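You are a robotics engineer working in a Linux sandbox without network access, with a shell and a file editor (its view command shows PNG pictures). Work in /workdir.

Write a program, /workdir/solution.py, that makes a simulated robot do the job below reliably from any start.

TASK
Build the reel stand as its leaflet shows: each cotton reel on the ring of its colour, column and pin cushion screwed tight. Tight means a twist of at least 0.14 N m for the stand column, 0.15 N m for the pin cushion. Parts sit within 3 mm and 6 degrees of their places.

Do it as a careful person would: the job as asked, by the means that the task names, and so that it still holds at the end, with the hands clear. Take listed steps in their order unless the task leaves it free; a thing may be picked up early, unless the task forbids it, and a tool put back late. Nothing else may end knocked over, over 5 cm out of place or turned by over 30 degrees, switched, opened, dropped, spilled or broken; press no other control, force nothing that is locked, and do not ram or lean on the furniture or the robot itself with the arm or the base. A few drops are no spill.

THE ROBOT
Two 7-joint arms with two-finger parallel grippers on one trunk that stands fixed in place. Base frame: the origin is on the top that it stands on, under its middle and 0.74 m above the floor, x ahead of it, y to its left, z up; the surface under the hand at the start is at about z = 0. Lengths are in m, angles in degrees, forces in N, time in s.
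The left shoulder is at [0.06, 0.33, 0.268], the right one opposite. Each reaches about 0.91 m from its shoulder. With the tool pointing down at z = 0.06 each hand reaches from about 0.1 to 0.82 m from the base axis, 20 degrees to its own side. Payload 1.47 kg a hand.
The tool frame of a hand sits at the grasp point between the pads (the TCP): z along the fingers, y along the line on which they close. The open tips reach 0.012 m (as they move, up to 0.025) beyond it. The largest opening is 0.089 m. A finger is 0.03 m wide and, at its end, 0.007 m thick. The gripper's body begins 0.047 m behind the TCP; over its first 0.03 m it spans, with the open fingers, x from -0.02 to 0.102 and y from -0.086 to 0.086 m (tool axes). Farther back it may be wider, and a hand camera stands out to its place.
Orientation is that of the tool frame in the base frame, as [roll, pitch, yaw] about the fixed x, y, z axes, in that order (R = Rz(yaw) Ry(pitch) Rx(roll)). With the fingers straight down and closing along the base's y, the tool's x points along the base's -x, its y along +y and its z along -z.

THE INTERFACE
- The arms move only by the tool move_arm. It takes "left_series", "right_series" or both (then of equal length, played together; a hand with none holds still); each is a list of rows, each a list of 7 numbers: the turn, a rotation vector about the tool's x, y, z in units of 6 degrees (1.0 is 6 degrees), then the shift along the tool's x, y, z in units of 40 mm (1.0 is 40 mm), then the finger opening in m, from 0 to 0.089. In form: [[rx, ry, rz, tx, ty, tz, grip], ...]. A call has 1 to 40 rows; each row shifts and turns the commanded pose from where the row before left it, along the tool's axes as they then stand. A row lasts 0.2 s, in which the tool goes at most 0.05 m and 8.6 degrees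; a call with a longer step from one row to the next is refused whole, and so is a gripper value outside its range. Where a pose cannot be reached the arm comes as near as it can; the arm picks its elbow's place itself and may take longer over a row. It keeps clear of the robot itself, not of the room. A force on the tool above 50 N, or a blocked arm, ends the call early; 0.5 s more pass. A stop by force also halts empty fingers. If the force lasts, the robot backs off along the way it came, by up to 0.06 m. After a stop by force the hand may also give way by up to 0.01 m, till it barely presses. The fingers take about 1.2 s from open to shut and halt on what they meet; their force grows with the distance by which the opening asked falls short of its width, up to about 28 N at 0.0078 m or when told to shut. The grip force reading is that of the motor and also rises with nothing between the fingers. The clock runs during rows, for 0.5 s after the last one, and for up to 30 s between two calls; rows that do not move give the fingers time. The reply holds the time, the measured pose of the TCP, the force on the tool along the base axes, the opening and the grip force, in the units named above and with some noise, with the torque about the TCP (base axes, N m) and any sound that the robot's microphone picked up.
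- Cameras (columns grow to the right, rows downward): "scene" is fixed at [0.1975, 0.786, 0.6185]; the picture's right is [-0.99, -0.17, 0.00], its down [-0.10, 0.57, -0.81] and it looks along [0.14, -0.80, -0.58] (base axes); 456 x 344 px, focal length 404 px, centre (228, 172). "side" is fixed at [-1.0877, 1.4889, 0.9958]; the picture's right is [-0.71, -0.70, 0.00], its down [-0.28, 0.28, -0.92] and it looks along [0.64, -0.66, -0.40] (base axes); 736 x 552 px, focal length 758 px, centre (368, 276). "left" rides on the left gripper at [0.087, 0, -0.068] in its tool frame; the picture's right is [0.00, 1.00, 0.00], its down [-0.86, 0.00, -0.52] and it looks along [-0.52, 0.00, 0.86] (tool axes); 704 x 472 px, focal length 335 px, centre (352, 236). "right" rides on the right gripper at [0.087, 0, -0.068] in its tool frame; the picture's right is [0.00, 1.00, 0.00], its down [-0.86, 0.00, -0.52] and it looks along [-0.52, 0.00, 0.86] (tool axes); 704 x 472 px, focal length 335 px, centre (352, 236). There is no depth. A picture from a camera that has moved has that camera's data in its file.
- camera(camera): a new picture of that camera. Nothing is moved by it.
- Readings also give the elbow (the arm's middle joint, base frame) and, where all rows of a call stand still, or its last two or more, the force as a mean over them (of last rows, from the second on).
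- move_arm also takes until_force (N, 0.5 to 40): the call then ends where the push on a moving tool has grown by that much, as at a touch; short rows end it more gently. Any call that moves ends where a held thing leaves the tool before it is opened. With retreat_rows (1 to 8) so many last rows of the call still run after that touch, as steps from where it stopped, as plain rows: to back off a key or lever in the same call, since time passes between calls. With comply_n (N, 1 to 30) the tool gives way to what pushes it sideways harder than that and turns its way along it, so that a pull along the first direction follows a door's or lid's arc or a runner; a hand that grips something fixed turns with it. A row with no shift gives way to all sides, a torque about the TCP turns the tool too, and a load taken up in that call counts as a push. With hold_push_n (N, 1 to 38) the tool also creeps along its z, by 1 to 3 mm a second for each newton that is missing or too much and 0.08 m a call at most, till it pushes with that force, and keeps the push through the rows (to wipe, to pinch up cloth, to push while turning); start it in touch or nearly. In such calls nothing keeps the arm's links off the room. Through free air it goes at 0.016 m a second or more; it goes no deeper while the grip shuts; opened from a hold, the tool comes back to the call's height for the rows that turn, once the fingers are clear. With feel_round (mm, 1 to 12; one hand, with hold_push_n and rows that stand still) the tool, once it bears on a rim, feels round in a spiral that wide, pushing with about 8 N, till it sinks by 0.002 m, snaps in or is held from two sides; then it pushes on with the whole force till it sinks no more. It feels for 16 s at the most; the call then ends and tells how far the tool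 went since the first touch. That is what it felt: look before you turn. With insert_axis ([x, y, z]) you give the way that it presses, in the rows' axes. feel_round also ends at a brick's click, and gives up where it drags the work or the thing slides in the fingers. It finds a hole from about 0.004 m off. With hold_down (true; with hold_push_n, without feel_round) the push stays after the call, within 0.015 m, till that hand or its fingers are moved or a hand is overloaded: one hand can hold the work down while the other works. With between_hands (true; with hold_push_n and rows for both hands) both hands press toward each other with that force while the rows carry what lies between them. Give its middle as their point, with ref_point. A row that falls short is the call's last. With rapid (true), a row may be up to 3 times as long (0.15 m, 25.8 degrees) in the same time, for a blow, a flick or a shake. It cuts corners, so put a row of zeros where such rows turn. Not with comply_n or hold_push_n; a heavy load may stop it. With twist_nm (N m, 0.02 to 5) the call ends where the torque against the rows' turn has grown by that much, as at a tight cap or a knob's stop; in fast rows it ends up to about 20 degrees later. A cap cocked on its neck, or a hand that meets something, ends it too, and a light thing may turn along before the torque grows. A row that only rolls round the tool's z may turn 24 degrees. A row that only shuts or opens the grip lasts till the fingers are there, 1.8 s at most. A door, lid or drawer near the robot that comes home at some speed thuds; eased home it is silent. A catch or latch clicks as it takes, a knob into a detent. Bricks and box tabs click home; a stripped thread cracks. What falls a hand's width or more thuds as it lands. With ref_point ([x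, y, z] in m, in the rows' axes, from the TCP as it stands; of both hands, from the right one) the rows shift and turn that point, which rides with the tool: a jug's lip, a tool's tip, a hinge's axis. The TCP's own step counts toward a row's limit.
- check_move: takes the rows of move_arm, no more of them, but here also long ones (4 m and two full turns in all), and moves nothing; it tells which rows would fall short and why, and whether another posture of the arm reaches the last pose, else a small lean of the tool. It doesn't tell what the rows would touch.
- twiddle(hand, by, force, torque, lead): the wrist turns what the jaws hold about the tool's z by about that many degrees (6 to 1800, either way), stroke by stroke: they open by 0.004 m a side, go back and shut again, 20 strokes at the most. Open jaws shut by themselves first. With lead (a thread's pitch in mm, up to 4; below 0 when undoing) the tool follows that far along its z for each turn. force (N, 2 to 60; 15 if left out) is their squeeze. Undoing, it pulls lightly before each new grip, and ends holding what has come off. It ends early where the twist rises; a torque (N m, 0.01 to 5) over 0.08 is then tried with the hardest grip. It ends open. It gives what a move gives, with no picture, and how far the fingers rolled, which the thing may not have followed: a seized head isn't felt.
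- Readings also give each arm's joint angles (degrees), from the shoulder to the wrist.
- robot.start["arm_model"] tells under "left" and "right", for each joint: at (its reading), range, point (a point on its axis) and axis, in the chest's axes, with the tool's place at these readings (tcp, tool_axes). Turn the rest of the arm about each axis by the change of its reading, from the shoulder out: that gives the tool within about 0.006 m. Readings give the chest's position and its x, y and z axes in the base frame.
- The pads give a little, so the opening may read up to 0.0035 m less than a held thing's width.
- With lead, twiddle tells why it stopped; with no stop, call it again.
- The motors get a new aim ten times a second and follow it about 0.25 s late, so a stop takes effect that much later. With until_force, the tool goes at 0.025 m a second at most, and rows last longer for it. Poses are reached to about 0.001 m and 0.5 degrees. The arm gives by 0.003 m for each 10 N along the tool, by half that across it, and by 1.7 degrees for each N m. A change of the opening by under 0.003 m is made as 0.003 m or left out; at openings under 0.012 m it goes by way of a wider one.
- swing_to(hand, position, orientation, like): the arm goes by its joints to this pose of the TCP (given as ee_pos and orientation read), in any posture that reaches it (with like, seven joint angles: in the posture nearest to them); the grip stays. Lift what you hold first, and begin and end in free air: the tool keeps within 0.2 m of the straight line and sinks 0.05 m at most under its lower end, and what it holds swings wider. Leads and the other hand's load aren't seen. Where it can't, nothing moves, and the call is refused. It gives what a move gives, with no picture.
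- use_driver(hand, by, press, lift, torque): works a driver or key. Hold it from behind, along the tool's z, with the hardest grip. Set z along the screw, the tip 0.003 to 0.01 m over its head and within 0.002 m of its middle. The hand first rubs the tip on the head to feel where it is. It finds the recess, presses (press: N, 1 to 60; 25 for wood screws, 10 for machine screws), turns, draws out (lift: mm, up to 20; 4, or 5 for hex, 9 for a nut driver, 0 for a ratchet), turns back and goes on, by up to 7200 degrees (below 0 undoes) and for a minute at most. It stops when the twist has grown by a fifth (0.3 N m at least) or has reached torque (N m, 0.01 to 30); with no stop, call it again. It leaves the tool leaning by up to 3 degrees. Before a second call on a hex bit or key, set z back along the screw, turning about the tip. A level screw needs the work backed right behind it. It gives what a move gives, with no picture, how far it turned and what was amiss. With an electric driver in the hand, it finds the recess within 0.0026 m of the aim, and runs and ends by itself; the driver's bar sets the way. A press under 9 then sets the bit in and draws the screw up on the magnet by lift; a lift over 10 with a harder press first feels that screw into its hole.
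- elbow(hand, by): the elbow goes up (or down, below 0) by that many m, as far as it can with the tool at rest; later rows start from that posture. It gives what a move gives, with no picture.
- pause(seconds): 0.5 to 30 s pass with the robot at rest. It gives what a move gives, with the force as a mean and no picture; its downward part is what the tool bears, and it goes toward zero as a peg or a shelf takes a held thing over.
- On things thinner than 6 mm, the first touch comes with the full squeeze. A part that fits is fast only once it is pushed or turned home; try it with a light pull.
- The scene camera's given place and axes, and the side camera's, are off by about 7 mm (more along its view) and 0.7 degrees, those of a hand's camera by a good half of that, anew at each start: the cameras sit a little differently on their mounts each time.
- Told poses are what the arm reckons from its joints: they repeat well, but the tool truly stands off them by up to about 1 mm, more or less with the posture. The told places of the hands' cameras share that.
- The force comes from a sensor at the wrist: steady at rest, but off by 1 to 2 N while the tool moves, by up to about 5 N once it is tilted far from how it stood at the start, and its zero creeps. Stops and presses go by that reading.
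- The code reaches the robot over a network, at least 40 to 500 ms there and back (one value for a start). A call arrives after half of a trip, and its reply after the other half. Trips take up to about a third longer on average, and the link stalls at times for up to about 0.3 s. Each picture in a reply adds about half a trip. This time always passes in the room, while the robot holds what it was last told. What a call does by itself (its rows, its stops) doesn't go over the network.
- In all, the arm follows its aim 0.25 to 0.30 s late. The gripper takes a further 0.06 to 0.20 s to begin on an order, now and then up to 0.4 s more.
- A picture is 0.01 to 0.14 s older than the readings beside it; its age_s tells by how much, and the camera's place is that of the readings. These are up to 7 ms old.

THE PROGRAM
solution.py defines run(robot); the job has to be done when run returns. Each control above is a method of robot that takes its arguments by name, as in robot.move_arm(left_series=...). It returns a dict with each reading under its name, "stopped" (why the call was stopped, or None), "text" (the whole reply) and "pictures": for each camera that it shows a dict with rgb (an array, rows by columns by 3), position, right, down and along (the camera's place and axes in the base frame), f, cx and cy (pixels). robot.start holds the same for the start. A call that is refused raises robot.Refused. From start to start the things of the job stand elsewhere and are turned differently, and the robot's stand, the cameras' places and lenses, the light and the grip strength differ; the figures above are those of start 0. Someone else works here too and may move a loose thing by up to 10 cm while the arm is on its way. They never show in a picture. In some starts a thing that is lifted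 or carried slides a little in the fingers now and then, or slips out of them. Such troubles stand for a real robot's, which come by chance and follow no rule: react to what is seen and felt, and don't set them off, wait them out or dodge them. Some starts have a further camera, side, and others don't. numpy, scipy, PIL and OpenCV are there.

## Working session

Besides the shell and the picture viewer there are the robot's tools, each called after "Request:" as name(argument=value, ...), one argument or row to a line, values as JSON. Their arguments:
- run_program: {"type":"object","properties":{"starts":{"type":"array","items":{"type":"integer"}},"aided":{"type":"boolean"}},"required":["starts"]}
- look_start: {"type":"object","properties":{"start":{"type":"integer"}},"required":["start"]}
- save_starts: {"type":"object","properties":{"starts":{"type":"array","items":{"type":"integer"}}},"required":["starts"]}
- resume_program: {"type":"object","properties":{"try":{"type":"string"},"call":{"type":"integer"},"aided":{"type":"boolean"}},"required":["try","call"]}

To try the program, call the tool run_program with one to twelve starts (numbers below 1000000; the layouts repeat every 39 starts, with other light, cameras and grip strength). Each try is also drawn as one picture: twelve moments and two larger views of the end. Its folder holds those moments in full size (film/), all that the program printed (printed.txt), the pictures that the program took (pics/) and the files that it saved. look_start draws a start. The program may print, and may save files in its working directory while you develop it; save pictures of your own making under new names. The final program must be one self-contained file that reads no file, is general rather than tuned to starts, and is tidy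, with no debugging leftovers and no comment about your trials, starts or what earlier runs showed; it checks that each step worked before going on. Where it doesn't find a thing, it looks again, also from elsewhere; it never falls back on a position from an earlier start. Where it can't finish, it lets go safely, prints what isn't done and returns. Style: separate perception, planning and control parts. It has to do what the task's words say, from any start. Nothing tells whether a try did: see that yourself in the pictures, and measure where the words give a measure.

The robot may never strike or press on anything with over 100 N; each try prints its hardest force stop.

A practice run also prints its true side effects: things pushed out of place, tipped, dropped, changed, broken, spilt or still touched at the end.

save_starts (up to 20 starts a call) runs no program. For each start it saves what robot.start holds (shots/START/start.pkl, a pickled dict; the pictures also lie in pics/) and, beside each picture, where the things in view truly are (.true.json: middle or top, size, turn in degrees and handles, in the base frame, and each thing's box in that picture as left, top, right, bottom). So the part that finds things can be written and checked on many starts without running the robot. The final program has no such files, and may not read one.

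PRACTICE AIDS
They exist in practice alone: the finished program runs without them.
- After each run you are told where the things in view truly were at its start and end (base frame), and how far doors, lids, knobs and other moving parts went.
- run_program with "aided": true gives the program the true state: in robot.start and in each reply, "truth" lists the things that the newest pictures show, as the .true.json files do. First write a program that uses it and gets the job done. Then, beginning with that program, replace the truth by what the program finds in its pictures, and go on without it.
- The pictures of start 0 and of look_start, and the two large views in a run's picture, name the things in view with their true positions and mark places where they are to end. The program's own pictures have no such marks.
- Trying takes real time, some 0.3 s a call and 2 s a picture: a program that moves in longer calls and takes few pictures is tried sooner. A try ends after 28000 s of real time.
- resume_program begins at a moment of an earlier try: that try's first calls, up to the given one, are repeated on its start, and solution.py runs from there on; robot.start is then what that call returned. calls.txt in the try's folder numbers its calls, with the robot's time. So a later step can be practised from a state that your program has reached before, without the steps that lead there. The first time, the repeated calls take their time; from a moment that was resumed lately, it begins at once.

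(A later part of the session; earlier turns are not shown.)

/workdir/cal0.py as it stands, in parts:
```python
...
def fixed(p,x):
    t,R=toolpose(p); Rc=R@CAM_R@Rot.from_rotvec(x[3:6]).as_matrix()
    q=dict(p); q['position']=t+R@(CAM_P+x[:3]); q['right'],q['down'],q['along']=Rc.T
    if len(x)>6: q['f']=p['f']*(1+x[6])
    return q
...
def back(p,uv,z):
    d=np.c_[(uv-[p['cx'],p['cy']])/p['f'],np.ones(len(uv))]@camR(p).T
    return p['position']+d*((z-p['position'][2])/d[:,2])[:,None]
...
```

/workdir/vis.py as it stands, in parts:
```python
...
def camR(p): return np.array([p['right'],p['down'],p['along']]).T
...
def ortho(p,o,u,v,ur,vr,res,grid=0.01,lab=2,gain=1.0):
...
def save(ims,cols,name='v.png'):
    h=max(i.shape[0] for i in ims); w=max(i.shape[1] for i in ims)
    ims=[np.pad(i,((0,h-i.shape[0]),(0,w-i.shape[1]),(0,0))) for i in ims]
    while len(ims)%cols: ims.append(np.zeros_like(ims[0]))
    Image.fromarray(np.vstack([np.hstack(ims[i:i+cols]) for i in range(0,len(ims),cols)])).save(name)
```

View /workdir/v.png

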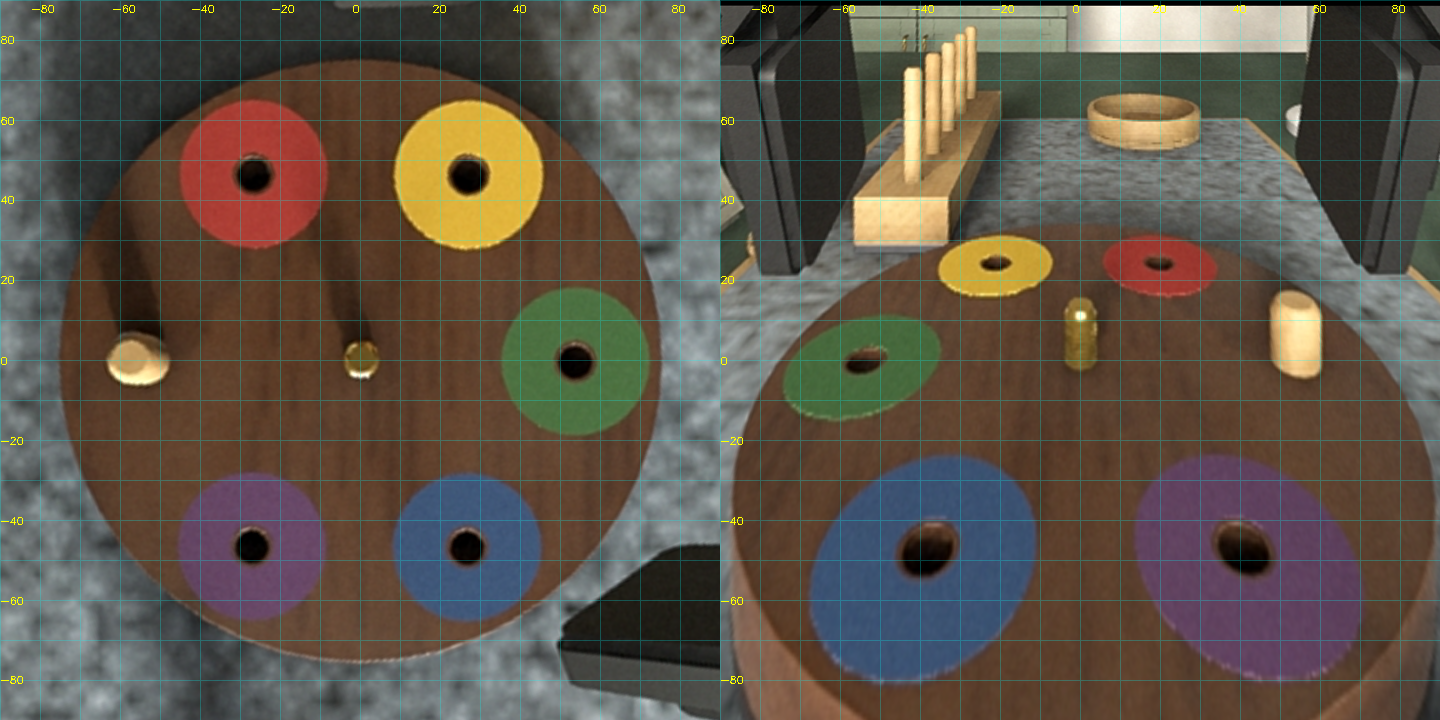

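```bash
mkdir -p /workdir/src /workdir/exp; cd /workdir; cat > src/a_base.py <<'E'
"""Build the reel stand as its leaflet shows."""
from dataclasses import dataclass, field, replace

import cv2
import numpy as np
from scipy import ndimage
from scipy.spatial.transform import Rotation

# =============================================================================
# Geometry. Poses are 4 x 4 matrices; lengths in m, angles in degrees.
# =============================================================================

MM = 0.001
EX, EY, UP = np.eye(3)
HANDS = ("left", "right")


def unit(v):
    v = np.asarray(v, float)
    return v / np.maximum(np.linalg.norm(v, axis=-1, keepdims=True), 1e-12)


def turn(axis, degrees):
    return Rotation.from_rotvec(unit(axis) * np.radians(degrees)).as_matrix()


def heading(degrees):
    return np.array([np.cos(np.radians(degrees)), np.sin(np.radians(degrees)), 0.0])


def bearing(v):
    return float(np.degrees(np.arctan2(v[1], v[0])))


def angle_between(a, b):
    return float(np.degrees(np.arccos(np.clip(unit(a) @ unit(b), -1, 1))))


def pose(position=(0, 0, 0), rotation=np.eye(3)):
    matrix = np.eye(4)
    matrix[:3, :3], matrix[:3, 3] = rotation, position
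    return matrix


def inverse(matrix):
    return pose(-matrix[:3, :3].T @ matrix[:3, 3], matrix[:3, :3].T)


def carry(matrix, points):
    """The points of a frame, as seen from the frame in which its pose is given."""
    return np.asarray(points) @ matrix[:3, :3].T + matrix[:3, 3]


def shifted(matrix, offset):
    return pose(matrix[:3, 3] + offset, matrix[:3, :3])


def nudged(matrix, step):
    """The pose after a small shift and turn (radians), both in its own axes."""
    return matrix @ pose(step[:3], Rotation.from_rotvec(step[3:]).as_matrix())


def axes_along(z_axis, x_hint=EX):
    z_axis = unit(z_axis)
    if abs(z_axis @ unit(x_hint)) > 0.99:
        x_hint = UP if abs(z_axis[2]) < 0.7 else EY
    y_axis = unit(np.cross(z_axis, x_hint))
    return np.column_stack([np.cross(y_axis, z_axis), y_axis, z_axis])


def between(first, second, share):
    rotvec = Rotation.from_matrix(first[:3, :3].T @ second[:3, :3]).as_rotvec()
    return pose(first[:3, 3] + share * (second[:3, 3] - first[:3, 3]),
                first[:3, :3] @ Rotation.from_rotvec(share * rotvec).as_matrix())


def separation(first, second):
    """Distance and angle between two poses."""
    angle = Rotation.from_matrix(first[:3, :3].T @ second[:3, :3]).magnitude()
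    return float(np.linalg.norm(first[:3, 3] - second[:3, 3])), float(np.degrees(angle))


def grid(*axes):
    return np.stack(np.meshgrid(*axes, indexing="ij"), -1).reshape(-1, len(axes))
E
cat > src/d_kin.py <<'E'
# =============================================================================
# Planning: the robot's body and its kinematics
# =============================================================================

WIDE_OPEN = 0.089
CAMERA_MOUNT = pose([0.087, 0, -0.068], np.column_stack([
    [0, 1, 0], unit([-0.8562, 0, -0.5166]), unit([-0.5166, 0, 0.8562])]))


def fingertip_reach(opening):
    """How far the tips stand beyond the TCP; they swing on 55 mm links."""
    sideways = 0.0355 - (WIDE_OPEN - opening) / 2
    return float(np.sqrt(0.055 ** 2 - sideways ** 2) - 0.030)


def spheres(centres, radius):
    centres = np.asarray(centres, float).reshape(-1, 3)
    return np.column_stack([centres, np.full(len(centres), radius)])


PALM = MM * np.vstack([
    spheres(grid([-15, 15], [-40, -20, 0, 20, 40], [-58, -78]), 13),
    spheres(grid([-14, 14], [-28, 0, 28], [-100, -135]), 26),
    spheres([0, 0, -175], 48),
    spheres(grid([-47], [-14, 0, 14], [-92, -113]), 15),
    spheres(grid([92], [-6, 6], [-82]), 21),
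    spheres(np.linspace([45, 0, -118], [75, 0, -95], 3), 11)])


def finger_spheres(opening):
    across = np.linspace(-12, 12, 5)
    one = np.vstack([spheres(grid(across, [3.5], [-3, -8]), 3.5),
                     spheres(grid(across * 0.75, [6.5], [-17, -25, -33, -40]), 7),
                     spheres(grid([-6, 6], [11], [-48]), 10),
                     spheres(grid([0], [22], [-62]), 13),
                     spheres(grid([0], [36], [-74]), 11)]) * MM
    one[:, :3] += [0, opening / 2, fingertip_reach(opening)]
    return np.vstack([one, one * [1, -1, 1, 1]])


class Kinematics:
    """One arm's joints, worked out for many postures at once."""

    def __init__(self, model, chest):
        self.zero = np.radians(model["at"])
        self.limits = np.radians(model["range"])
        self.points = carry(chest, model["point"])
        self.axes = unit(model["axis"]) @ chest[:3, :3].T
        tool_axes = Rotation.from_matrix(np.transpose(model["tool_axes"])).as_matrix()
        self.tool = chest @ pose(model["tcp"], tool_axes)
        self.shoulder = self.points[1]
        self.cross = np.array([np.cross(np.eye(3), axis) for axis in self.axes])
        self.link_of, self.link_spheres = self._skin()

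    def _skin(self):
        p, a = self.points, self.axes
        wrist_end = p[6] - 0.09 * self.tool[:3, 2]
        forearm = p[4] + ((p[3] - p[4]) @ a[4]) * a[4]
        pieces = [(0, spheres([p[1] - 0.05 * a[1], p[1] + 0.05 * a[1]], 0.06)),
                  (1, spheres(np.linspace(p[1], p[2], 5)[1:], 0.065)),
                  (2, spheres([p[3] - 0.045 * a[3], p[3] + 0.045 * a[3]], 0.06)),
                  (3, spheres(np.linspace(forearm, p[4], 6)[:-1], 0.055)),
                  (4, spheres([p[4] - 0.04 * a[5], p[4] + 0.04 * a[5]], 0.052)),
                  (5, spheres([wrist_end, (wrist_end + p[6]) / 2], 0.048))]
        return (np.concatenate([[link] * len(s) for link, s in pieces]),
                np.vstack([s for _, s in pieces]))

    def links(self, joints):
        """Each link's displacement from the model's posture: (postures, 7, 4, 4)."""
        change = (np.atleast_2d(joints) - self.zero)[..., None, None]
        spin = np.eye(3) + np.sin(change) * self.cross + (1 - np.cos(change)) * (self.cross @ self.cross)
        moves = np.zeros(spin.shape[:2] + (4, 4))
        moves[..., :3, :3], moves[..., 3, 3] = spin, 1
        moves[..., :3, 3] = self.points - np.einsum("njab,jb->nja", spin, self.points)
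        for j in range(1, 7):
            moves[:, j] = moves[:, j - 1] @ moves[:, j]
        return moves

    def tools(self, joints):
        return self.links(joints)[:, 6] @ self.tool

    def body(self, joints):
        """Spheres that cover the arm: (postures, spheres, 4)."""
        moves = self.links(joints)[:, self.link_of]
        centres = np.einsum("nsab,sb->nsa", moves[..., :3, :3], self.link_spheres[:, :3]) + moves[..., :3, 3]
        radii = np.broadcast_to(self.link_spheres[:, 3:], centres.shape[:2] + (1,))
        return np.concatenate([centres, radii], -1)

    def _jacobian(self, joints):
        moves = self.links(joints)
        tools = moves[:, 6] @ self.tool
        axes = np.einsum("njab,jb->nja", moves[..., :3, :3], self.axes)
        points = np.einsum("njab,jb->nja", moves[..., :3, :3], self.points) + moves[..., :3, 3]
        linear = np.cross(axes, tools[:, None, :3, 3] - points)
        return tools, np.concatenate([linear, 0.3 * axes], -1).transpose(0, 2, 1)

    def solve(self, targets, seeds, rounds=40, margin=np.radians(6)):
        """Postures near the seeds that reach the targets, and which of them do."""
        joints = np.array(seeds, float)
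        low, high = self.limits[:, 0] + margin, self.limits[:, 1] - margin
        for _ in range(rounds + 1):
            joints = np.clip(joints, low, high)
            tools, jacobian = self._jacobian(joints)
            spin = Rotation.from_matrix(targets[..., :3, :3] @ tools[:, :3, :3].transpose(0, 2, 1))
            error = np.hstack([targets[..., :3, 3] - tools[:, :3, 3], 0.3 * spin.as_rotvec()])
            miss = np.linalg.norm(error, axis=1)
            if miss.max() < 2e-4:
                break
            pull = np.einsum("nij,ni->nj", jacobian, error)
            pinned = ((joints <= low) & (pull < 0)) | ((joints >= high) & (pull > 0))
            jacobian = jacobian * ~pinned[:, None]
            damped = jacobian @ jacobian.transpose(0, 2, 1) + 4e-4 * np.eye(6)
            step = np.einsum("nij,ni->nj", jacobian, np.linalg.solve(damped, error[..., None])[..., 0])
            joints += step / np.maximum(1, np.abs(step).max(1, keepdims=True) / 0.35)
        return np.clip(joints, low, high), miss < 1e-3

    def seeds(self, target):
        """Elbow-up first guesses for a tool pose."""
        wrist = target[:3, 3] - 0.25 * target[:3, 2] - self.shoulder
        swivel = np.arctan2(wrist[1], wrist[0]) * np.sign(self.axes[0, 2])
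        guesses = np.array([[swivel - 0.8 * lean, bend, lean, 2.1, 0, 1.2, roll]
                            for lean, bend in ((0, 0.0), (0.9, 0.2), (-0.9, 0.2))
                            for roll in (-2.1, 0.0, 2.1)])
        return guesses

    def awkwardness(self, joints):
        """Low for postures with the elbow up, far from joint limits and singularities."""
        joints = np.atleast_2d(joints)
        room = np.minimum(joints - self.limits[:, 0], self.limits[:, 1] - joints)
        _, jacobian = self._jacobian(joints)
        weakest = np.linalg.svd(jacobian, compute_uv=False)[:, -1]
        return ((np.clip(0.45 - room, 0, None) / 0.3) ** 2).sum(1) + 0.15 * (joints[:, 2] ** 2 + joints[:, 4] ** 2) \
            + (np.clip(0.12 - weakest, 0, None) / 0.05) ** 2
E
cat > t_kin.py <<'E'
exec(open('src/a_base.py').read()); exec(open('src/d_kin.py').read())
import pickle,time
d=pickle.load(open('shots/2/start.pkl','rb'))
chest=pose(d['chest position'],np.array(d['chest axes']).T)
K={h:Kinematics(d['arm_model'][h],chest) for h in HANDS}
o=pickle.load(open('runs/005_start2/close.pkl','rb'))
for t,h,p,r in o[::2]:
    for h in HANDS:
        T=pose(r[h+'_ee_pos'],Rotation.from_euler('xyz',r[h+'_orientation'],degrees=True).as_matrix())
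        q=np.radians(r[h+'_joint angles'])
        S=K[h].seeds(T); t0=time.time(); Q,ok=K[h].solve(T,S); a=K[h].awkwardness(Q)+100*~ok
        print(h,np.round(separation(K[h].tools(q)[0],T),4),ok.sum(),np.degrees(Q[a.argmin()]).round(),a.min().round(2),round(time.time()-t0,3))
E
python3 t_kin.py
python3 -c "
from cal0 import *
x=np.load('x005.npy')
o=pickle.load(open('runs/005_start2/close.pkl','rb'))
P=[fixed(p,x[:7]) for t,h,p,r in o if t=='pole']
def tri(obs):
    A=0;b=0
    for p,(u,v) in obs:
        u,v=704-u,472-v
        d=camR(p)@np.array([(u-p['cx'])/p['f'],(v-p['cy'])/p['f'],1]); d/=np.linalg.norm(d); M=np.eye(3)-np.outer(d,d); A=A+M; b=b+M@p['position']
    return np.linalg.solve(A,b)
ims=[ortho(P[1],[0,0,0],[1,0,0],[0,0,1],(-0.2,0.15),(-0.03,0.45),0.0007),ortho(P[0],[0,0,0],[0,1,0],[0,0,1],(-0.4,0.4),(-0.03,0.45),0.0007)]
Image.fromarray(np.hstack(ims)).save('v.png')
"
```

```text
left [0.0005 0.0455] 9 [-35. -52.   2. 145.   2.  86. 146.] 0.0 0.009
right [0.0005 0.0476] 6 [  55.    5.    1.  133.    7.   46. -129.] 0.0 0.022
left [0.0005 0.0455] 9 [-35. -52.   2. 145.   2.  86. 146.] 0.0 0.007
right [0.0006 0.0484] 6 [ 57.   2.  -0. 136.  -2.  42. 118.] 0.0 0.022
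left [0.0005 0.0455] 9 [-35. -52.   2. 145.   2.  86. 146.] 0.0 0.007
right [0.0005 0.0662] 7 [ 56.   2.   0. 138.   9.  38. -71.] 0.01 0.023
left [0.0005 0.0455] 9 [-35. -52.   2. 145.   2.  86. 146.] 0.0 0.008
right [0.0006 0.0535] 9 [  42.   27.    7.   99.   13.   85. -156.] 0.19 0.008
left [0.0004 0.0565] 9 [  42.  -28.   -1.  148.   -0.   60. -139.] 0.0 0.009
right [0.0002 0.1083] 6 [ 35. -42.  -5. 157.  59.  50.  86.] 0.17 0.02
left [0.0005 0.0872] 8 [ 44. -28.  -3. 148.  -2.  60. -48.] 0.0 0.024
right [0.0003 0.1083] 6 [ 35. -42.  -5. 157.  59.  50.  86.] 0.17 0.021
left [0.0002 0.0478] 9 [  42.  -28.   -1.  148.   -1.   60. -138.] 0.0 0.008
right [0.0003 0.1083] 6 [ 35. -42.  -5. 157.  59.  50.  86.] 0.17 0.02
left [0.0006 0.116 ] 9 [-35. -52.   2. 145.   2.  87. 146.] 0.0 0.005
right [0.0005 0.0874] 9 [ 24. -40. -11. 150.  33.  98.  54.] 0.05 0.006
```

View /workdir/v.png

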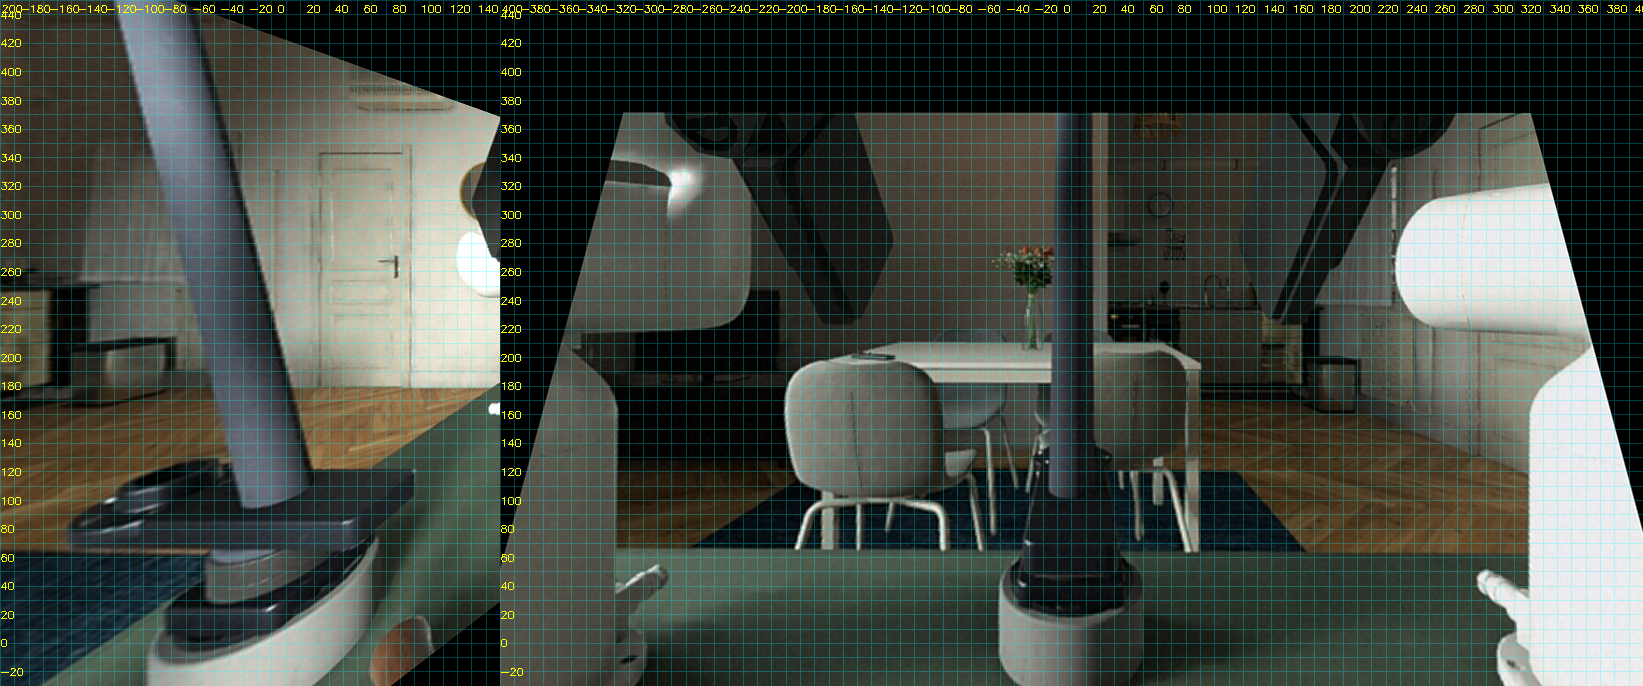

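```bash
cd /workdir; cat > src/b_model.py <<'E'
# =============================================================================
# The things of the job. Each turned part has its origin in the middle of its
# underside, with z toward the end that is up in the finished stand.
# =============================================================================

COLOURS = ("red", "yellow", "green", "blue", "purple")


class Shape:
    """A turned body, from its outline: (radius, height, material up to the next point) in mm."""

    CELL, BORDER = 0.25 * MM, 12 * MM

    def __init__(self, outline):
        self.outline = np.array([point[:2] for point in outline], float) * MM
        self.materials = [point[2] for point in outline]
        self.radius, self.height = self.outline.max(0)
        self.middle = np.array([0, 0, self.height / 2])
        self.bound = float(np.hypot(self.radius, self.height / 2))
        size = np.ceil((self.outline.max(0) + [self.BORDER, 2 * self.BORDER]) / self.CELL).astype(int)
        solid = np.zeros(size[::-1], np.uint8)
        cv2.fillPoly(solid, [np.round(16 * (self.outline + [0, self.BORDER]) / self.CELL).astype(np.int32)],
                     1, shift=4)
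        self.field = self.CELL * (ndimage.distance_transform_edt(1 - solid) - ndimage.distance_transform_edt(solid))

    def distance(self, points):
        """Signed distance of points, given in the part's frame, from its surface."""
        flat = np.stack([points[..., 2] + self.BORDER, np.hypot(points[..., 0], points[..., 1])], -1) / self.CELL
        cells = np.clip(flat, 0, np.array(self.field.shape) - 1)
        beyond = np.linalg.norm(flat - cells, axis=-1) * self.CELL
        cells = np.round(cells).astype(int)
        near = self.field[cells[..., 0], cells[..., 1]]
        return np.where(beyond > 0, np.maximum(near, 0.7 * near + beyond), near)

    def rings(self, count=12):
        """Points round every corner of the outline."""
        around = np.array([heading(a) for a in np.linspace(0, 360, count, endpoint=False)])
        return np.vstack([r * around + h * UP for r, h in self.outline if r > 0])


SHAPES = {
    "foot": Shape([(0, 0, "dark"), (76, 0, "dark"), (76, 25, "dark"), (4, 25, "brass"), (4, 40, "brass"),
                   (0, 40, "brass")]),
    "column": Shape([(0, 0, "dark"), (17, 0, "dark"), (17, 7, "dark"), (13, 13, "dark"), (14.5, 95, "dark"),
                     (3, 95, "brass"), (3, 109, "brass"), (0, 109, "brass")]),
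    "pin": Shape([(0, 0, "wood"), (4, 0, "wood"), (4, 72, "wood"), (0, 72, "wood")]),
    "reel": Shape([(4.7, 0, "wood"), (15, 0, "wood"), (15, 4, "wood"), (13.8, 4, "thread"), (13.8, 40, "wood"),
                   (15, 40, "wood"), (15, 44, "wood"), (4.7, 44, "hole")]),
    "thimble": Shape([(0, 0, "steel"), (9.5, 0, "steel"), (9, 17, "steel"), (6, 22, "steel"), (0, 22, "steel")]),
    "dish": Shape([(3.5, 0, "wood"), (40.5, 0, "wood"), (40.5, 19, "wood"), (37, 19, "wood"), (37, 4, "wood"),
                   (3.5, 4, "hole")]),
    "cushion": Shape([(0, 0, "dark"), (12, 0, "dark"), (12, 20, "dark"), (24, 22, "dark"), (24, 27, "red"),
                      (25.5, 40, "red"), (18, 53, "red"), (0, 57, "red")]),
    "peg": Shape([(0, 0, "wood"), (5.5, 0, "wood"), (5.5, 16, "wood"), (0, 16, "wood")]),
}

FOOT_TOP = 25 * MM
RING_CIRCLE, RING_RADIUS = 54 * MM, 18.5 * MM
BOARD_SIZE = np.array([0.28, 0.64, 0.009])
BLOCK_SIZE = np.array([0.04, 0.20, 0.024])
LEAFLET_SIZE = np.array([0.193, 0.42, 0.265])
LEAFLET_LEAN = 0.12


@dataclass(eq=False)
class Part:
    kind: str
    pose: np.ndarray
    colour: str = ""

    @property
    def name(self):
        return f"{self.colour} {self.kind}".strip()

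    @property
    def shape(self):
        return SHAPES[self.kind]

    @property
    def axis(self):
        return self.pose[:3, 2]

    @property
    def middle(self):
        return carry(self.pose, self.shape.middle)

    @property
    def tilt(self):
        return angle_between(self.axis, UP)

    def at(self, height):
        return self.pose[:3, 3] + height * self.axis

    def distance(self, points):
        return self.shape.distance(carry(inverse(self.pose), points))


def box_distance(points, half):
    over = np.abs(points) - half
    return np.linalg.norm(np.maximum(over, 0), axis=-1) + np.minimum(over.max(-1), 0)


@dataclass(eq=False)
class Box:
    """A box with its origin in the middle of its underside."""
    pose: np.ndarray
    size: np.ndarray

    def distance(self, points):
        return box_distance(carry(inverse(self.pose), points) - self.size * UP / 2, self.size / 2)


@dataclass(eq=False)
class Leaflet:
    """The easel, with its origin in the middle of its front edge and x toward its back."""
    pose: np.ndarray

    def distance(self, points):
        local = carry(inverse(self.pose), points)
        face = unit([-LEAFLET_SIZE[2], 0, LEAFLET_LEAN])
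        return np.maximum(box_distance(local - LEAFLET_SIZE * [0.5, 0, 0.5], LEAFLET_SIZE / 2), local @ face)


@dataclass(eq=False)
class Scene:
    """All that is known of the table."""
    board: Box = None
    block: Box = None
    leaflet: Leaflet = None
    parts: list = field(default_factory=list)

    def fixtures(self):
        return [thing for thing in (self.board, self.block, self.leaflet) if thing]

    def all(self, kind):
        return [part for part in self.parts if part.kind == kind]

    def one(self, kind, colour=""):
        return next((part for part in self.all(kind) if part.colour == colour), None)

    def floor(self, points):
        """Height of the table or the board under the points."""
        local = carry(inverse(self.board.pose), points)
        return np.where((np.abs(local[..., :2]) < BOARD_SIZE[:2] / 2).all(-1), BOARD_SIZE[2], 0.0)
E
cat > src/e_plan.py <<'E'
# =============================================================================
# Planning: free space, postures and ways
# =============================================================================

def rod_distance(points, start, end, radius):
    start, along = np.asarray(start), np.subtract(end, start)
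    share = np.clip((points - start) @ along / (along @ along), 0, 1)
    return np.linalg.norm(points - start - share[..., None] * along, axis=-1) - radius


def post_distance(points, x, y, radius, top):
    over = np.stack([np.hypot(points[..., 0] - x, points[..., 1] - y) - radius, points[..., 2] - top], -1)
    return np.linalg.norm(np.maximum(over, 0), axis=-1) + np.minimum(over.max(-1), 0)


def mast_distance(points):
    return np.minimum.reduce([
        post_distance(points, -0.01, 0, 0.049, 0.05), post_distance(points, -0.01, 0, 0.036, 0.09),
        box_distance(points - [-0.03, 0, 0.095], np.array([0.092, 0.03, 0.013])),
        rod_distance(points, [-0.005, 0, 0.1], [-0.18, 0, 0.83], 0.02)])


def pedestal_distance(points, shoulder):
    return np.minimum.reduce([post_distance(points, shoulder[0], shoulder[1], 0.065, 0.012),
                              post_distance(points, shoulder[0], shoulder[1], 0.052, shoulder[2] + 0.05)])


def placed(poses, balls):
    """Spheres of a frame at each of its poses: (poses, spheres, 4)."""
    centres = np.einsum("nab,sb->nsa", poses[:, :3, :3], balls[:, :3]) + poses[:, None, :3, 3]
    return np.concatenate([centres, np.broadcast_to(balls[:, 3:], centres.shape[:2] + (1,))], -1)


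def sphere_gap(balls, others):
    gaps = np.linalg.norm(balls[:, :, None, :3] - others[:, :3], axis=-1) - balls[:, :, None, 3] - others[:, 3]
    return gaps.min((1, 2))


class Space:
    """Tells how far a hand, its load and its arm stay from everything else."""

    def __init__(self, scene, arms):
        self.scene, self.arms = scene, arms

    def room_gap(self, balls, ignore=()):
        centres, radii = balls[..., :3], balls[..., 3]
        gap = (centres[..., 2] - radii).min(1)
        low, high = centres.min((0, 1)), centres.max((0, 1))
        for thing in self.scene.fixtures() + self.scene.parts:
            if thing in ignore:
                continue
            if isinstance(thing, Part):
                apart = np.linalg.norm(thing.middle - np.clip(thing.middle, low, high))
                if apart > thing.shape.bound + radii.max() + 0.04:
                    continue
            gap = np.minimum(gap, (thing.distance(centres) - radii).min(1))
        return gap

    def stand_gap(self, balls):
        centres = balls[..., :3]
        nearest = np.minimum.reduce([mast_distance(centres)] + [
            pedestal_distance(centres, arm.kinematics.shoulder) for arm in self.arms.values()])
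        return (nearest - balls[..., 3]).min(1)

    def hand_gap(self, tools, opening, ignore=()):
        """Clearance of the hand at each tool pose; the palm is kept farther off than the fingers."""
        tools = np.asarray(tools).reshape(-1, 4, 4)
        balls = placed(tools, np.vstack([finger_spheres(opening), PALM + [0, 0, 0, 2 * MM]]))
        return np.minimum(self.room_gap(balls, ignore), self.stand_gap(balls) - 8 * MM)

    def arm_gap(self, arm, joints):
        """Clearance of the arm from the room, and of arm and hand from the rest of the robot."""
        body, links = arm.kinematics.body(joints), arm.kinematics.link_of
        palm = placed(arm.kinematics.tools(joints), PALM)
        other = next(each for each in self.arms.values() if each is not arm)
        others = np.vstack([other.kinematics.body(other.joints)[0], placed(other.pose[None], PALM)[0],
                            placed(other.pose[None], finger_spheres(WIDE_OPEN))[0, ::4]])
        folded = np.linalg.norm(palm[:, :, None, :3] - body[:, None, links <= 1, :3], axis=-1) \
            - palm[:, :, None, 3] - body[:, None, links <= 1, 3]
        return np.minimum.reduce([
            self.room_gap(body[:, links >= 2]), self.stand_gap(body[:, links >= 4]),
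            (mast_distance(body[..., :3]) - body[..., 3]).min(1),
            sphere_gap(np.hstack([body, palm]), others), folded.min((1, 2))])

    def postures(self, arm, tools, start=None):
        """The best chain of postures through the tool poses, with its cost; None if there is none."""
        kinematics = arm.kinematics
        joints = kinematics.seeds(tools[0]) if start is None else start[None]
        cost, chain = np.zeros(len(joints)), []
        for tool in tools:
            before, (joints, reached) = joints, kinematics.solve(tool, joints)
            if chain:
                reached &= np.abs(joints - before).max(1) < 1.6
            reached &= self.arm_gap(arm, joints) > 8 * MM
            if not reached.any():
                return None
            chain = [link[reached] for link in chain + [joints]]
            joints = chain[-1]
            cost = np.maximum(cost[reached], kinematics.awkwardness(joints))
        cost = cost + 0.04 * np.abs(chain[0] - arm.joints).max(1)
        best = cost.argmin()
        return [link[best] for link in chain], float(cost[best])

    def sweep_gap(self, arm, start, end):
        """Least clearance on a swing, less the margin that the uncertain middle of a swing needs."""
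        span = np.abs(end - start).max()
        share = np.linspace(0, 1, int(span / 0.06) + 3)
        joints = start + share[:, None] * (end - start)
        tools = arm.kinematics.tools(joints)
        balls = np.vstack([finger_spheres(arm.opening), PALM] + ([arm.load_spheres()] if arm.load else []))
        balls = placed(tools, balls)
        gap = np.minimum.reduce([self.room_gap(balls, [arm.load]), self.stand_gap(balls),
                                 self.arm_gap(arm, joints) + 15 * MM])
        margin = np.minimum(25 * MM, 0.06 * span * np.minimum(share, 1 - share))
        line = tools[0, :3, 3] + share[:, None] * (tools[-1, :3, 3] - tools[0, :3, 3])
        strays = np.linalg.norm(tools[:, :3, 3] - line, axis=1).max() > 0.17
        sinks = tools[:, 2, 3].min() < min(tools[0, 2, 3], tools[-1, 2, 3]) - 0.04
        return -1.0 if strays or sinks else float((gap - margin).min())

    def _raised(self, arm, joints):
        """Postures above the given one and nearer to the middle of the arm's reach."""
        kinematics = arm.kinematics
        tool = kinematics.tools(joints)[0]
        outward = unit((tool[:3, 3] - kinematics.shoulder) * [1, 1, 0])
        targets = np.array([shifted(tool, rise * UP + out * outward) for rise, out in
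                            ((0.06, 0), (0.14, 0), (0.22, 0), (0.14, 0.08), (0.2, -0.1))])
        raised, reached = kinematics.solve(targets, np.tile(joints, (len(targets), 1)))
        return list(raised[reached])

    def way(self, arm, goal):
        """Postures to swing through to the goal, the goal included; None if no free way is found."""
        start = arm.joints
        nodes = [start, goal]
        if self.sweep_gap(arm, start, goal) > 0:
            return [goal]
        nodes += self._raised(arm, start) + self._raised(arm, goal)
        for share in (0.5, 0.33, 0.67):
            middle = start + share * (goal - start)
            for bend, elbow, wrist in ((-0.2, 2.0, 1.4), (-0.5, 2.1, 1.6)):
                nodes.append(np.array([middle[0], bend, middle[2] / 2, elbow, middle[4] / 2, wrist, middle[6]]))
        length = np.abs(np.array(nodes)[:, None] - np.array(nodes)).max(-1) + 0.6
        checked = {}
        while True:
            distances, parents = dijkstra(length, indices=0, return_predecessors=True)
            if not np.isfinite(distances[1]):
                return None
            path = [1]
            while path[0] != 0:
                path.insert(0, parents[path[0]])
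            for a, b in zip(path, path[1:]):
                if (a, b) not in checked:
                    checked[a, b] = self.sweep_gap(arm, nodes[a], nodes[b]) > 0
                if not checked[a, b]:
                    length[a, b] = length[b, a] = np.inf
                    break
            else:
                return [nodes[index] for index in path[1:]]
E
sed -i 's/^from scipy import ndimage/from scipy import ndimage\nfrom scipy.sparse.csgraph import dijkstra/' src/a_base.py
cat > src/f_arm.py <<'E'
# =============================================================================
# Control: one arm
# =============================================================================

class Setback(Exception):
    """A step did not work out; it may be tried again."""


class Arm:
    """Moves one arm, and keeps its readings, its commanded pose and what it holds."""

    def __init__(self, robot, name):
        self.robot, self.name = robot, name
        chest = pose(robot.start["chest position"], np.transpose(robot.start["chest axes"]))
        self.kinematics = Kinematics(robot.start["arm_model"][name], chest)
        self.mount = CAMERA_MOUNT
        self.grip = WIDE_OPEN
        self.load, self.load_pose = None, None
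        self._read(robot.start)
        self.aim = self.pose

    def _read(self, reply):
        def value(key):
            return np.array(reply[f"{self.name}_{key}"], float)

        self.reply, self.stopped = reply, reply["stopped"]
        self.pose = pose(value("ee_pos"), Rotation.from_euler("xyz", value("orientation"), degrees=True).as_matrix())
        self.joints = np.radians(value("joint angles"))
        self.opening = float(value("opening"))
        self.force, self.torque = value("ft_force"), value("wrist_torque")

    def load_spheres(self):
        return spheres(carry(self.load_pose, self.load.shape.rings(8)), 3 * MM)

    def _rows(self, targets, step, swivel):
        rows, last = [], self.aim
        for target in targets:
            distance, angle = separation(last, target)
            count = int(np.ceil(max(distance / step, angle / swivel, 1e-6)))
            stations = [between(last, target, k / count) for k in range(count + 1)]
            for before, after in zip(stations, stations[1:]):
                change = inverse(before) @ after
                rotvec = Rotation.from_matrix(change[:3, :3]).as_rotvec(degrees=True)
                rows.append(([*(rotvec / 6), *(change[:3, 3] / 0.04), self.grip], after))
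            last = target
        return rows

    def move(self, *targets, step=0.03, swivel=7.0, rest=0, **options):
        """Go straight through the targets, then rest for some rows. False if the move was stopped."""
        rows = self._rows(targets, step, swivel)
        rows += [([0.0] * 6 + [self.grip], rows[-1][1] if rows else self.aim)] * rest
        for first in range(0, len(rows), 40):
            batch = rows[first:first + 40]
            series = [[float(value) for value in row] for row, _ in batch]
            self._read(self.robot.move_arm(**{f"{self.name}_series": series}, **options))
            yields = "comply_n" in options or "hold_push_n" in options
            self.aim = self.pose if self.stopped or yields else batch[-1][1]
            if self.stopped:
                return False
        return True

    def set_grip(self, opening):
        self.grip = float(np.clip(opening, 0, WIDE_OPEN))
        self.move(rest=1)

    def swing(self, target, joints):
        orientation = Rotation.from_matrix(target[:3, :3]).as_euler("xyz", degrees=True)
        self._read(self.robot.swing_to(hand=self.name, position=target[:3, 3].tolist(),
                                       orientation=orientation.tolist(), like=np.degrees(joints).tolist()))
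        self.aim = self.pose if self.stopped else target

    def pause(self, seconds=0.5):
        self._read(self.robot.pause(seconds=seconds))

    def picture(self):
        return self.robot.camera(camera=self.name)["pictures"][self.name]
E
cat > exp/common.py <<'E'
# ---- development helpers
import pickle, json, re, time as _time
np.set_printoptions(precision=4, suppress=True, linewidth=160)
DOWN = Rotation.from_euler('xyz',[180,0,180],degrees=True).as_matrix()
KINDS={'round stand foot':'foot','reel pin':'pin','cotton reel':'reel','steel thimble':'thimble','button dish':'dish','stand column':'column','pin cushion':'cushion'}
def note(arm):
    return [l for l in arm.reply['text'].split('\n') if not re.match(r'(left|right)[_ ]|chest|time',l)]
def st(arm,tag=''):
    print(tag,'t',arm.reply['time'],'p',arm.pose[:3,3],'err',(arm.pose[:3,3]-arm.aim[:3,3])*1000,'F',arm.force,'T',arm.torque,'g',arm.opening,arm.reply[arm.name+'_finger_force'],note(arm))
def true_part(t,azimuth=None):
    k=KINDS[t['name']]; c=np.array(t['centre'])
    az=t['yaw'] if azimuth is None else azimuth
    a=heading(az)*np.sin(np.radians(t['tilt']))+UP*np.cos(np.radians(t['tilt']))
    R=axes_along(a,heading(t['yaw']+90))
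    h=t['size'][2]
    return Part(k,pose(c-a*h/2,R))
def true_scene(things):
    sc=Scene()
    sc.parts=[true_part(t) for t in things if t['name'] in KINDS]
    pins=sorted(sc.all('pin'),key=lambda p:p.pose[1,3]); mid=pins[2].pose[:3,3]; d=unit(pins[-1].pose[:3,3]-pins[0].pose[:3,3])
    R=turn(UP,bearing(d)-90)
    sc.block=Box(pose([mid[0],mid[1],0.009],R),BLOCK_SIZE)
    sc.board=Box(pose(mid*[1,1,0]-R@[0.075,0.205,0],R),BOARD_SIZE)
    lf=[t for t in things if 'leaflet' in t['name']]
    if lf:
        R2=turn(UP,lf[0]['yaw']+90); sc.leaflet=Leaflet(pose(np.array(lf[0]['centre'])*[1,1,0]-R2@[0.0965,0,0],R2))
    else: sc.leaflet=Leaflet(pose(carry(sc.board.pose,[0.165,0,0])))
    return sc
def cam_pose(target,dist,az,el,up=8):
    d=heading(az)*np.cos(np.radians(el))+UP*np.sin(np.radians(el))
    R=turn(UP,az-180)@turn(EY,el-58.9+up)@DOWN
    return pose(np.array(target)+dist*d-R@CAMERA_MOUNT[:3,3],R)
def goto(space,arm,T,then=()):
    r=space.postures(arm,[T]+list(then))
    if r is None: print('no posture'); return False
    w=space.way(arm,r[0][0])
    if w is None: print('no way'); return False
    for q in w:
        try: arm.swing(T if q is w[-1] else arm.kinematics.tools(q)[0],q)
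        except arm.robot.Refused as e: print('refused',e); return False
        if arm.stopped: print('STOP',arm.stopped); return False
        dq=np.degrees(np.abs(arm.joints-q).max())
        if dq>5: print('posture differs',np.degrees(q).round(),np.degrees(arm.joints).round())
    return True
def park(space,arm):
    s=1 if arm.name=='left' else -1
    return goto(space,arm,pose([0.30,0.52*s,0.30],turn(UP,s*30)@DOWN))
E
cat > build.sh <<'E'
#!/bin/bash
# usage: build.sh [exp file]   -> solution.py
cd /workdir
{ first=1; for f in src/*.py; do [ $first = 1 ] || printf '\n\n'; first=0; cat $f; done; if [ -n "$1" ]; then printf '\n\n'; cat exp/common.py "$@"; fi; } > solution.py
python3 -c "import ast;ast.parse(open('solution.py').read())"
E
chmod +x build.sh
cat > exp/e1.py <<'E'
def run(robot):
    arms={h:Arm(robot,h) for h in HANDS}; L,R=arms['left'],arms['right']
    sc=true_scene(robot.start['truth']); sp=Space(sc,arms); out=[]
    def shot(arm,tag,t,dist,az,el,up=5):
        T=cam_pose(t,dist,az,el,up); g=sp.hand_gap(T,arm.opening)[0]
        if g<0.006: return False
        if sp.postures(arm,[T]) is None: return False
        if not goto(sp,arm,T): return False
        p0=arm.pose; arm.pause(0.5); p=arm.picture()
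        C=pose(p['position'],np.array([p['right'],p['down'],p['along']]).T)
        rel=inverse(arm.pose)@C
        print(tag,az,el,'settle',(arm.pose-p0)[:3,3]*1000,'err',(arm.pose-T)[:3,3]*1000,'cam',rel[:3,3]*1000,Rotation.from_matrix(CAMERA_MOUNT[:3,:3].T@rel[:3,:3]).as_rotvec(degrees=True).round(2))
        out.append((tag,arm.name,p,arm.pose)); return True
    def some(arm,tag,t,dist,el,n,azs):
        for az in azs:
            if n and shot(arm,tag,t,dist,az,el): n-=1
    park(sp,L)
    F=sc.one('foot').at(0.025)
    for az,el,d in ((180,60,0.17),(240,75,0.18),(300,55,0.17),(120,60,0.17),(200,88,0.2)): shot(R,'foot',F,d,az,el)
    some(R,'footside',F,0.17,12,1,range(90,360,15))
    for tag,p in (('cushion',sc.one('cushion')),('thimble',sc.one('thimble')),('reel',min(sc.all('reel'),key=lambda p:p.middle[0]))):
        some(R,tag,p.middle,0.125,15,1,range(0,360,20)); some(R,tag,p.middle,0.13,75,1,range(180,540,20))
    park(sp,R)
    for az,el,d in ((180,60,0.17),(240,75,0.18),(60,55,0.17),(120,60,0.17)): shot(L,'foot',F,d,az,el)
    for tag,p in (('dish',sc.one('dish')),('pin',sc.all('pin')[2])):
        some(L,tag,p.middle,0.15,12,1,range(180,540,20)); some(L,tag,p.middle,0.15,75,1,range(180,540,20))
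    c=sc.one('column'); az=bearing(c.axis)
    some(L,'column',c.middle,0.14,85,1,[az+90,az-90]); some(L,'column',c.middle,0.16,25,2,[az,az+180])
    some(L,'leaflet',carry(sc.leaflet.pose,[0.08,0.21,0.13]),0.3,5,1,[100,110,90])
    # small steps
    goto(sp,L,pose([0.3,0.1,0.15],DOWN)); L.pause(); st(L)
    for d in ([0.3,0,0],[0.3,0,0],[0,0.5,0],[-0.2,0,0],[0,-1,0],[0,0,-20],[20,0,0]):
        L.move(shifted(L.aim,np.array(d)*MM)); st(L,d); L.pause(); st(L)
    pickle.dump((out,robot.start['truth']),open('close.pkl','wb'))
E
./build.sh exp/e1.py
```

```text
(no output)
```

Request:
run_program(
  starts=[7],
  aided=true,
)

```text
start 7: the program ran to its end; ended at 208 s after 99 calls; force stops 0; side effects: none; picture: runs/006_start7/film.png
truly, at the start (base frame, m): round stand foot middle [0.296, 0.035, 0.03], turned -89.0 degrees; reel pin middle [0.366, 0.321, 0.049], turned -89.0 degrees; cotton reel middle [0.258, -0.324, 0.022], turned -63.0 degrees; reel pin middle [0.367, 0.281, 0.049], turned -89.0 degrees; cotton reel middle [0.438, -0.3, 0.022], turned 116.0 degrees; reel pin middle [0.368, 0.241, 0.049], turned -89.0 degrees; cotton reel middle [0.167, -0.204, 0.031], turned 68.0 degrees; reel pin middle [0.368, 0.201, 0.049], turned -89.0 degrees; cotton reel middle [0.422, -0.11, 0.031], turned 133.0 degrees; reel pin middle [0.369, 0.161, 0.049], turned -89.0 degrees; cotton reel middle [0.426, 0.004, 0.031], turned 61.0 degrees; steel thimble middle [0.306, -0.123, 0.02], turned -86.0 degrees; button dish middle [0.162, 0.16, 0.019], turned 89.0 degrees; stand column middle [0.277, 0.26, 0.025], turned 160.0 degrees; pin cushion middle [0.301, 0.174, 0.038], turned -144.0 degrees; reel stand leaflet middle [0.566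, 0.026, 0.133], turned -91.0 degrees
truly, at the end (base frame, m): round stand foot middle [0.296, 0.035, 0.03], turned -89.0 degrees; reel pin middle [0.366, 0.321, 0.049], turned -89.0 degrees; cotton reel middle [0.258, -0.324, 0.022], turned -63.0 degrees; reel pin middle [0.367, 0.281, 0.049], turned -89.0 degrees; cotton reel middle [0.438, -0.3, 0.022], turned 116.0 degrees; reel pin middle [0.368, 0.241, 0.049], turned -89.0 degrees; cotton reel middle [0.167, -0.204, 0.031], turned 68.0 degrees; reel pin middle [0.368, 0.201, 0.049], turned -89.0 degrees; cotton reel middle [0.422, -0.11, 0.031], turned 133.0 degrees; reel pin middle [0.369, 0.161, 0.049], turned -89.0 degrees; cotton reel middle [0.426, 0.004, 0.031], turned 61.0 degrees; steel thimble middle [0.306, -0.123, 0.02], turned -86.0 degrees; button dish middle [0.201, 0.139, 0.019], turned 91.0 degrees; stand column middle [0.277, 0.26, 0.025], turned 160.0 degrees; pin cushion middle [0.301, 0.174, 0.038], turned -144.0 degrees; reel stand board middle [0.296, 0.035, 0.005], turned -89.0 degrees
.4  0.3] err [ 0.0357 -0.3    -0.3283] cam [ 85.8412  -0.2818 -67.7397] [-0.12 -0.04 -0.  ]
refused it found no way there; nothing moved
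no way
no way
no way
no way
no way
no way
pin 420 12 settle [-0.2  0.1 -0.2] err [ 1.0228 -0.4571  0.625 ] cam [ 86.9049   0.9949 -67.6148] [0.04 0.02 0.06]
posture differs [ -20.    3.   33.  135.    3.   63. -169.] [ -14.    3.   26.  135.    4.   63. -169.]
pin 180 75 settle [0.  0.1 0.4] err [-0.1643 -0.2    -0.1283] cam [ 85.2356  -0.4678 -67.6574] [-0.14 -0.04 -0.01]
column 70.0 85 settle [ 0.2 -0.2  0.4] err [-0.0076 -0.4693 -0.3027] cam [ 86.3982   1.0714 -67.3516] [-0.02  0.11 -0.02]
leaflet 100 5 settle [ 0.  -0.1  0. ] err [ 0.2993 -0.0875 -0.3052] cam [ 86.5353   0.9043 -66.9125] [-0.06  0.02  0.12]
 t 190.5 p [0.3    0.0998 0.1501] err [ 0.  -0.2  0.1] F [-0.1  0.   0.7] T [ 0.02 -0.02  0.01] g 0.0888 0.0 []
[0.3, 0, 0] t 191.6 p [0.3    0.0998 0.1501] err [-0.3 -0.2  0.1] F [ 0.1 -0.1  0.8] T [0.03 0.   0.01] g 0.0888 0.1 []
 t 192.9 p [0.3    0.0998 0.1501] err [-0.3 -0.2  0.1] F [-0.2  0.   0.9] T [ 0.01 -0.04  0.  ] g 0.0888 0.0 []
[0.3, 0, 0] t 194.0 p [0.301  0.1002 0.1499] err [ 0.4  0.2 -0.1] F [ 0.1 -0.1  0.6] T [0.02 0.   0.  ] g 0.0888 0.1 []
 t 195.4 p [0.3009 0.1002 0.1499] err [ 0.3  0.2 -0.1] F [-0.2  0.   0.9] T [ 0.   -0.05  0.  ] g 0.0888 0.2 []
[0, 0.5, 0] t 196.5 p [0.3009 0.1002 0.1499] err [ 0.3 -0.3 -0.1] F [-0.2  0.   0.5] T [ 0.   -0.04  0.  ] g 0.0888 0.1 []
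 t 197.8 p [0.3009 0.1002 0.1499] err [ 0.3 -0.3 -0.1] F [-0.2 -0.2  0.5] T [ 0.03 -0.04  0.01] g 0.0888 0.0 []
[-0.2, 0, 0] t 198.9 p [0.3009 0.1002 0.1499] err [ 0.5 -0.3 -0.1] F [ 0.  -0.3  0.7] T [ 0.05 -0.01  0.  ] g 0.0888 0.1 []
 t 200.3 p [0.3009 0.1002 0.1499] err [ 0.5 -0.3 -0.1] F [-0.1 -0.2  0.7] T [ 0.04 -0.02  0.  ] g 0.0888 0.1 []
[0, -1, 0] t 201.4 p [0.3009 0.1002 0.1499] err [ 0.5  0.7 -0.1] F [0.  0.1 0.8] T [ 0.   -0.02  0.01] g 0.0888 0.0 []
 t 202.7 p [0.3009 0.1002 0.1499] err [ 0.5  0.7 -0.1] F [-0.1  0.1  0.7] T [ 0.   -0.03  0.01] g 0.0888 0.1 []
[0, 0, -20] t 203.8 p [0.3006 0.0994 0.1296] err [ 0.2 -0.1 -0.4] F [-0.2 -0.1  0.8] T [ 0.02 -0.03  0.  ] g 0.0888 0.0 []
 t 205.2 p [0.3005 0.0994 0.13  ] err [ 0.1 -0.1  0. ] F [-0.1 -0.1  0.7] T [ 0.02 -0.01  0.01] g 0.0888 0.0 []
[20, 0, 0] t 206.3 p [0.3212 0.0996 0.1302] err [0.8 0.1 0.2] F [-0.1 -0.1  0.6] T [ 0.02 -0.02  0.  ] g 0.0888 0.0 []
 t 207.6 p [0.3207 0.0997 0.1299] err [ 0.3  0.2 -0.1] F [ 0.  -0.1  0.8] T [ 0.02 -0.02 -0.01] g 0.0888 0.0 []
```

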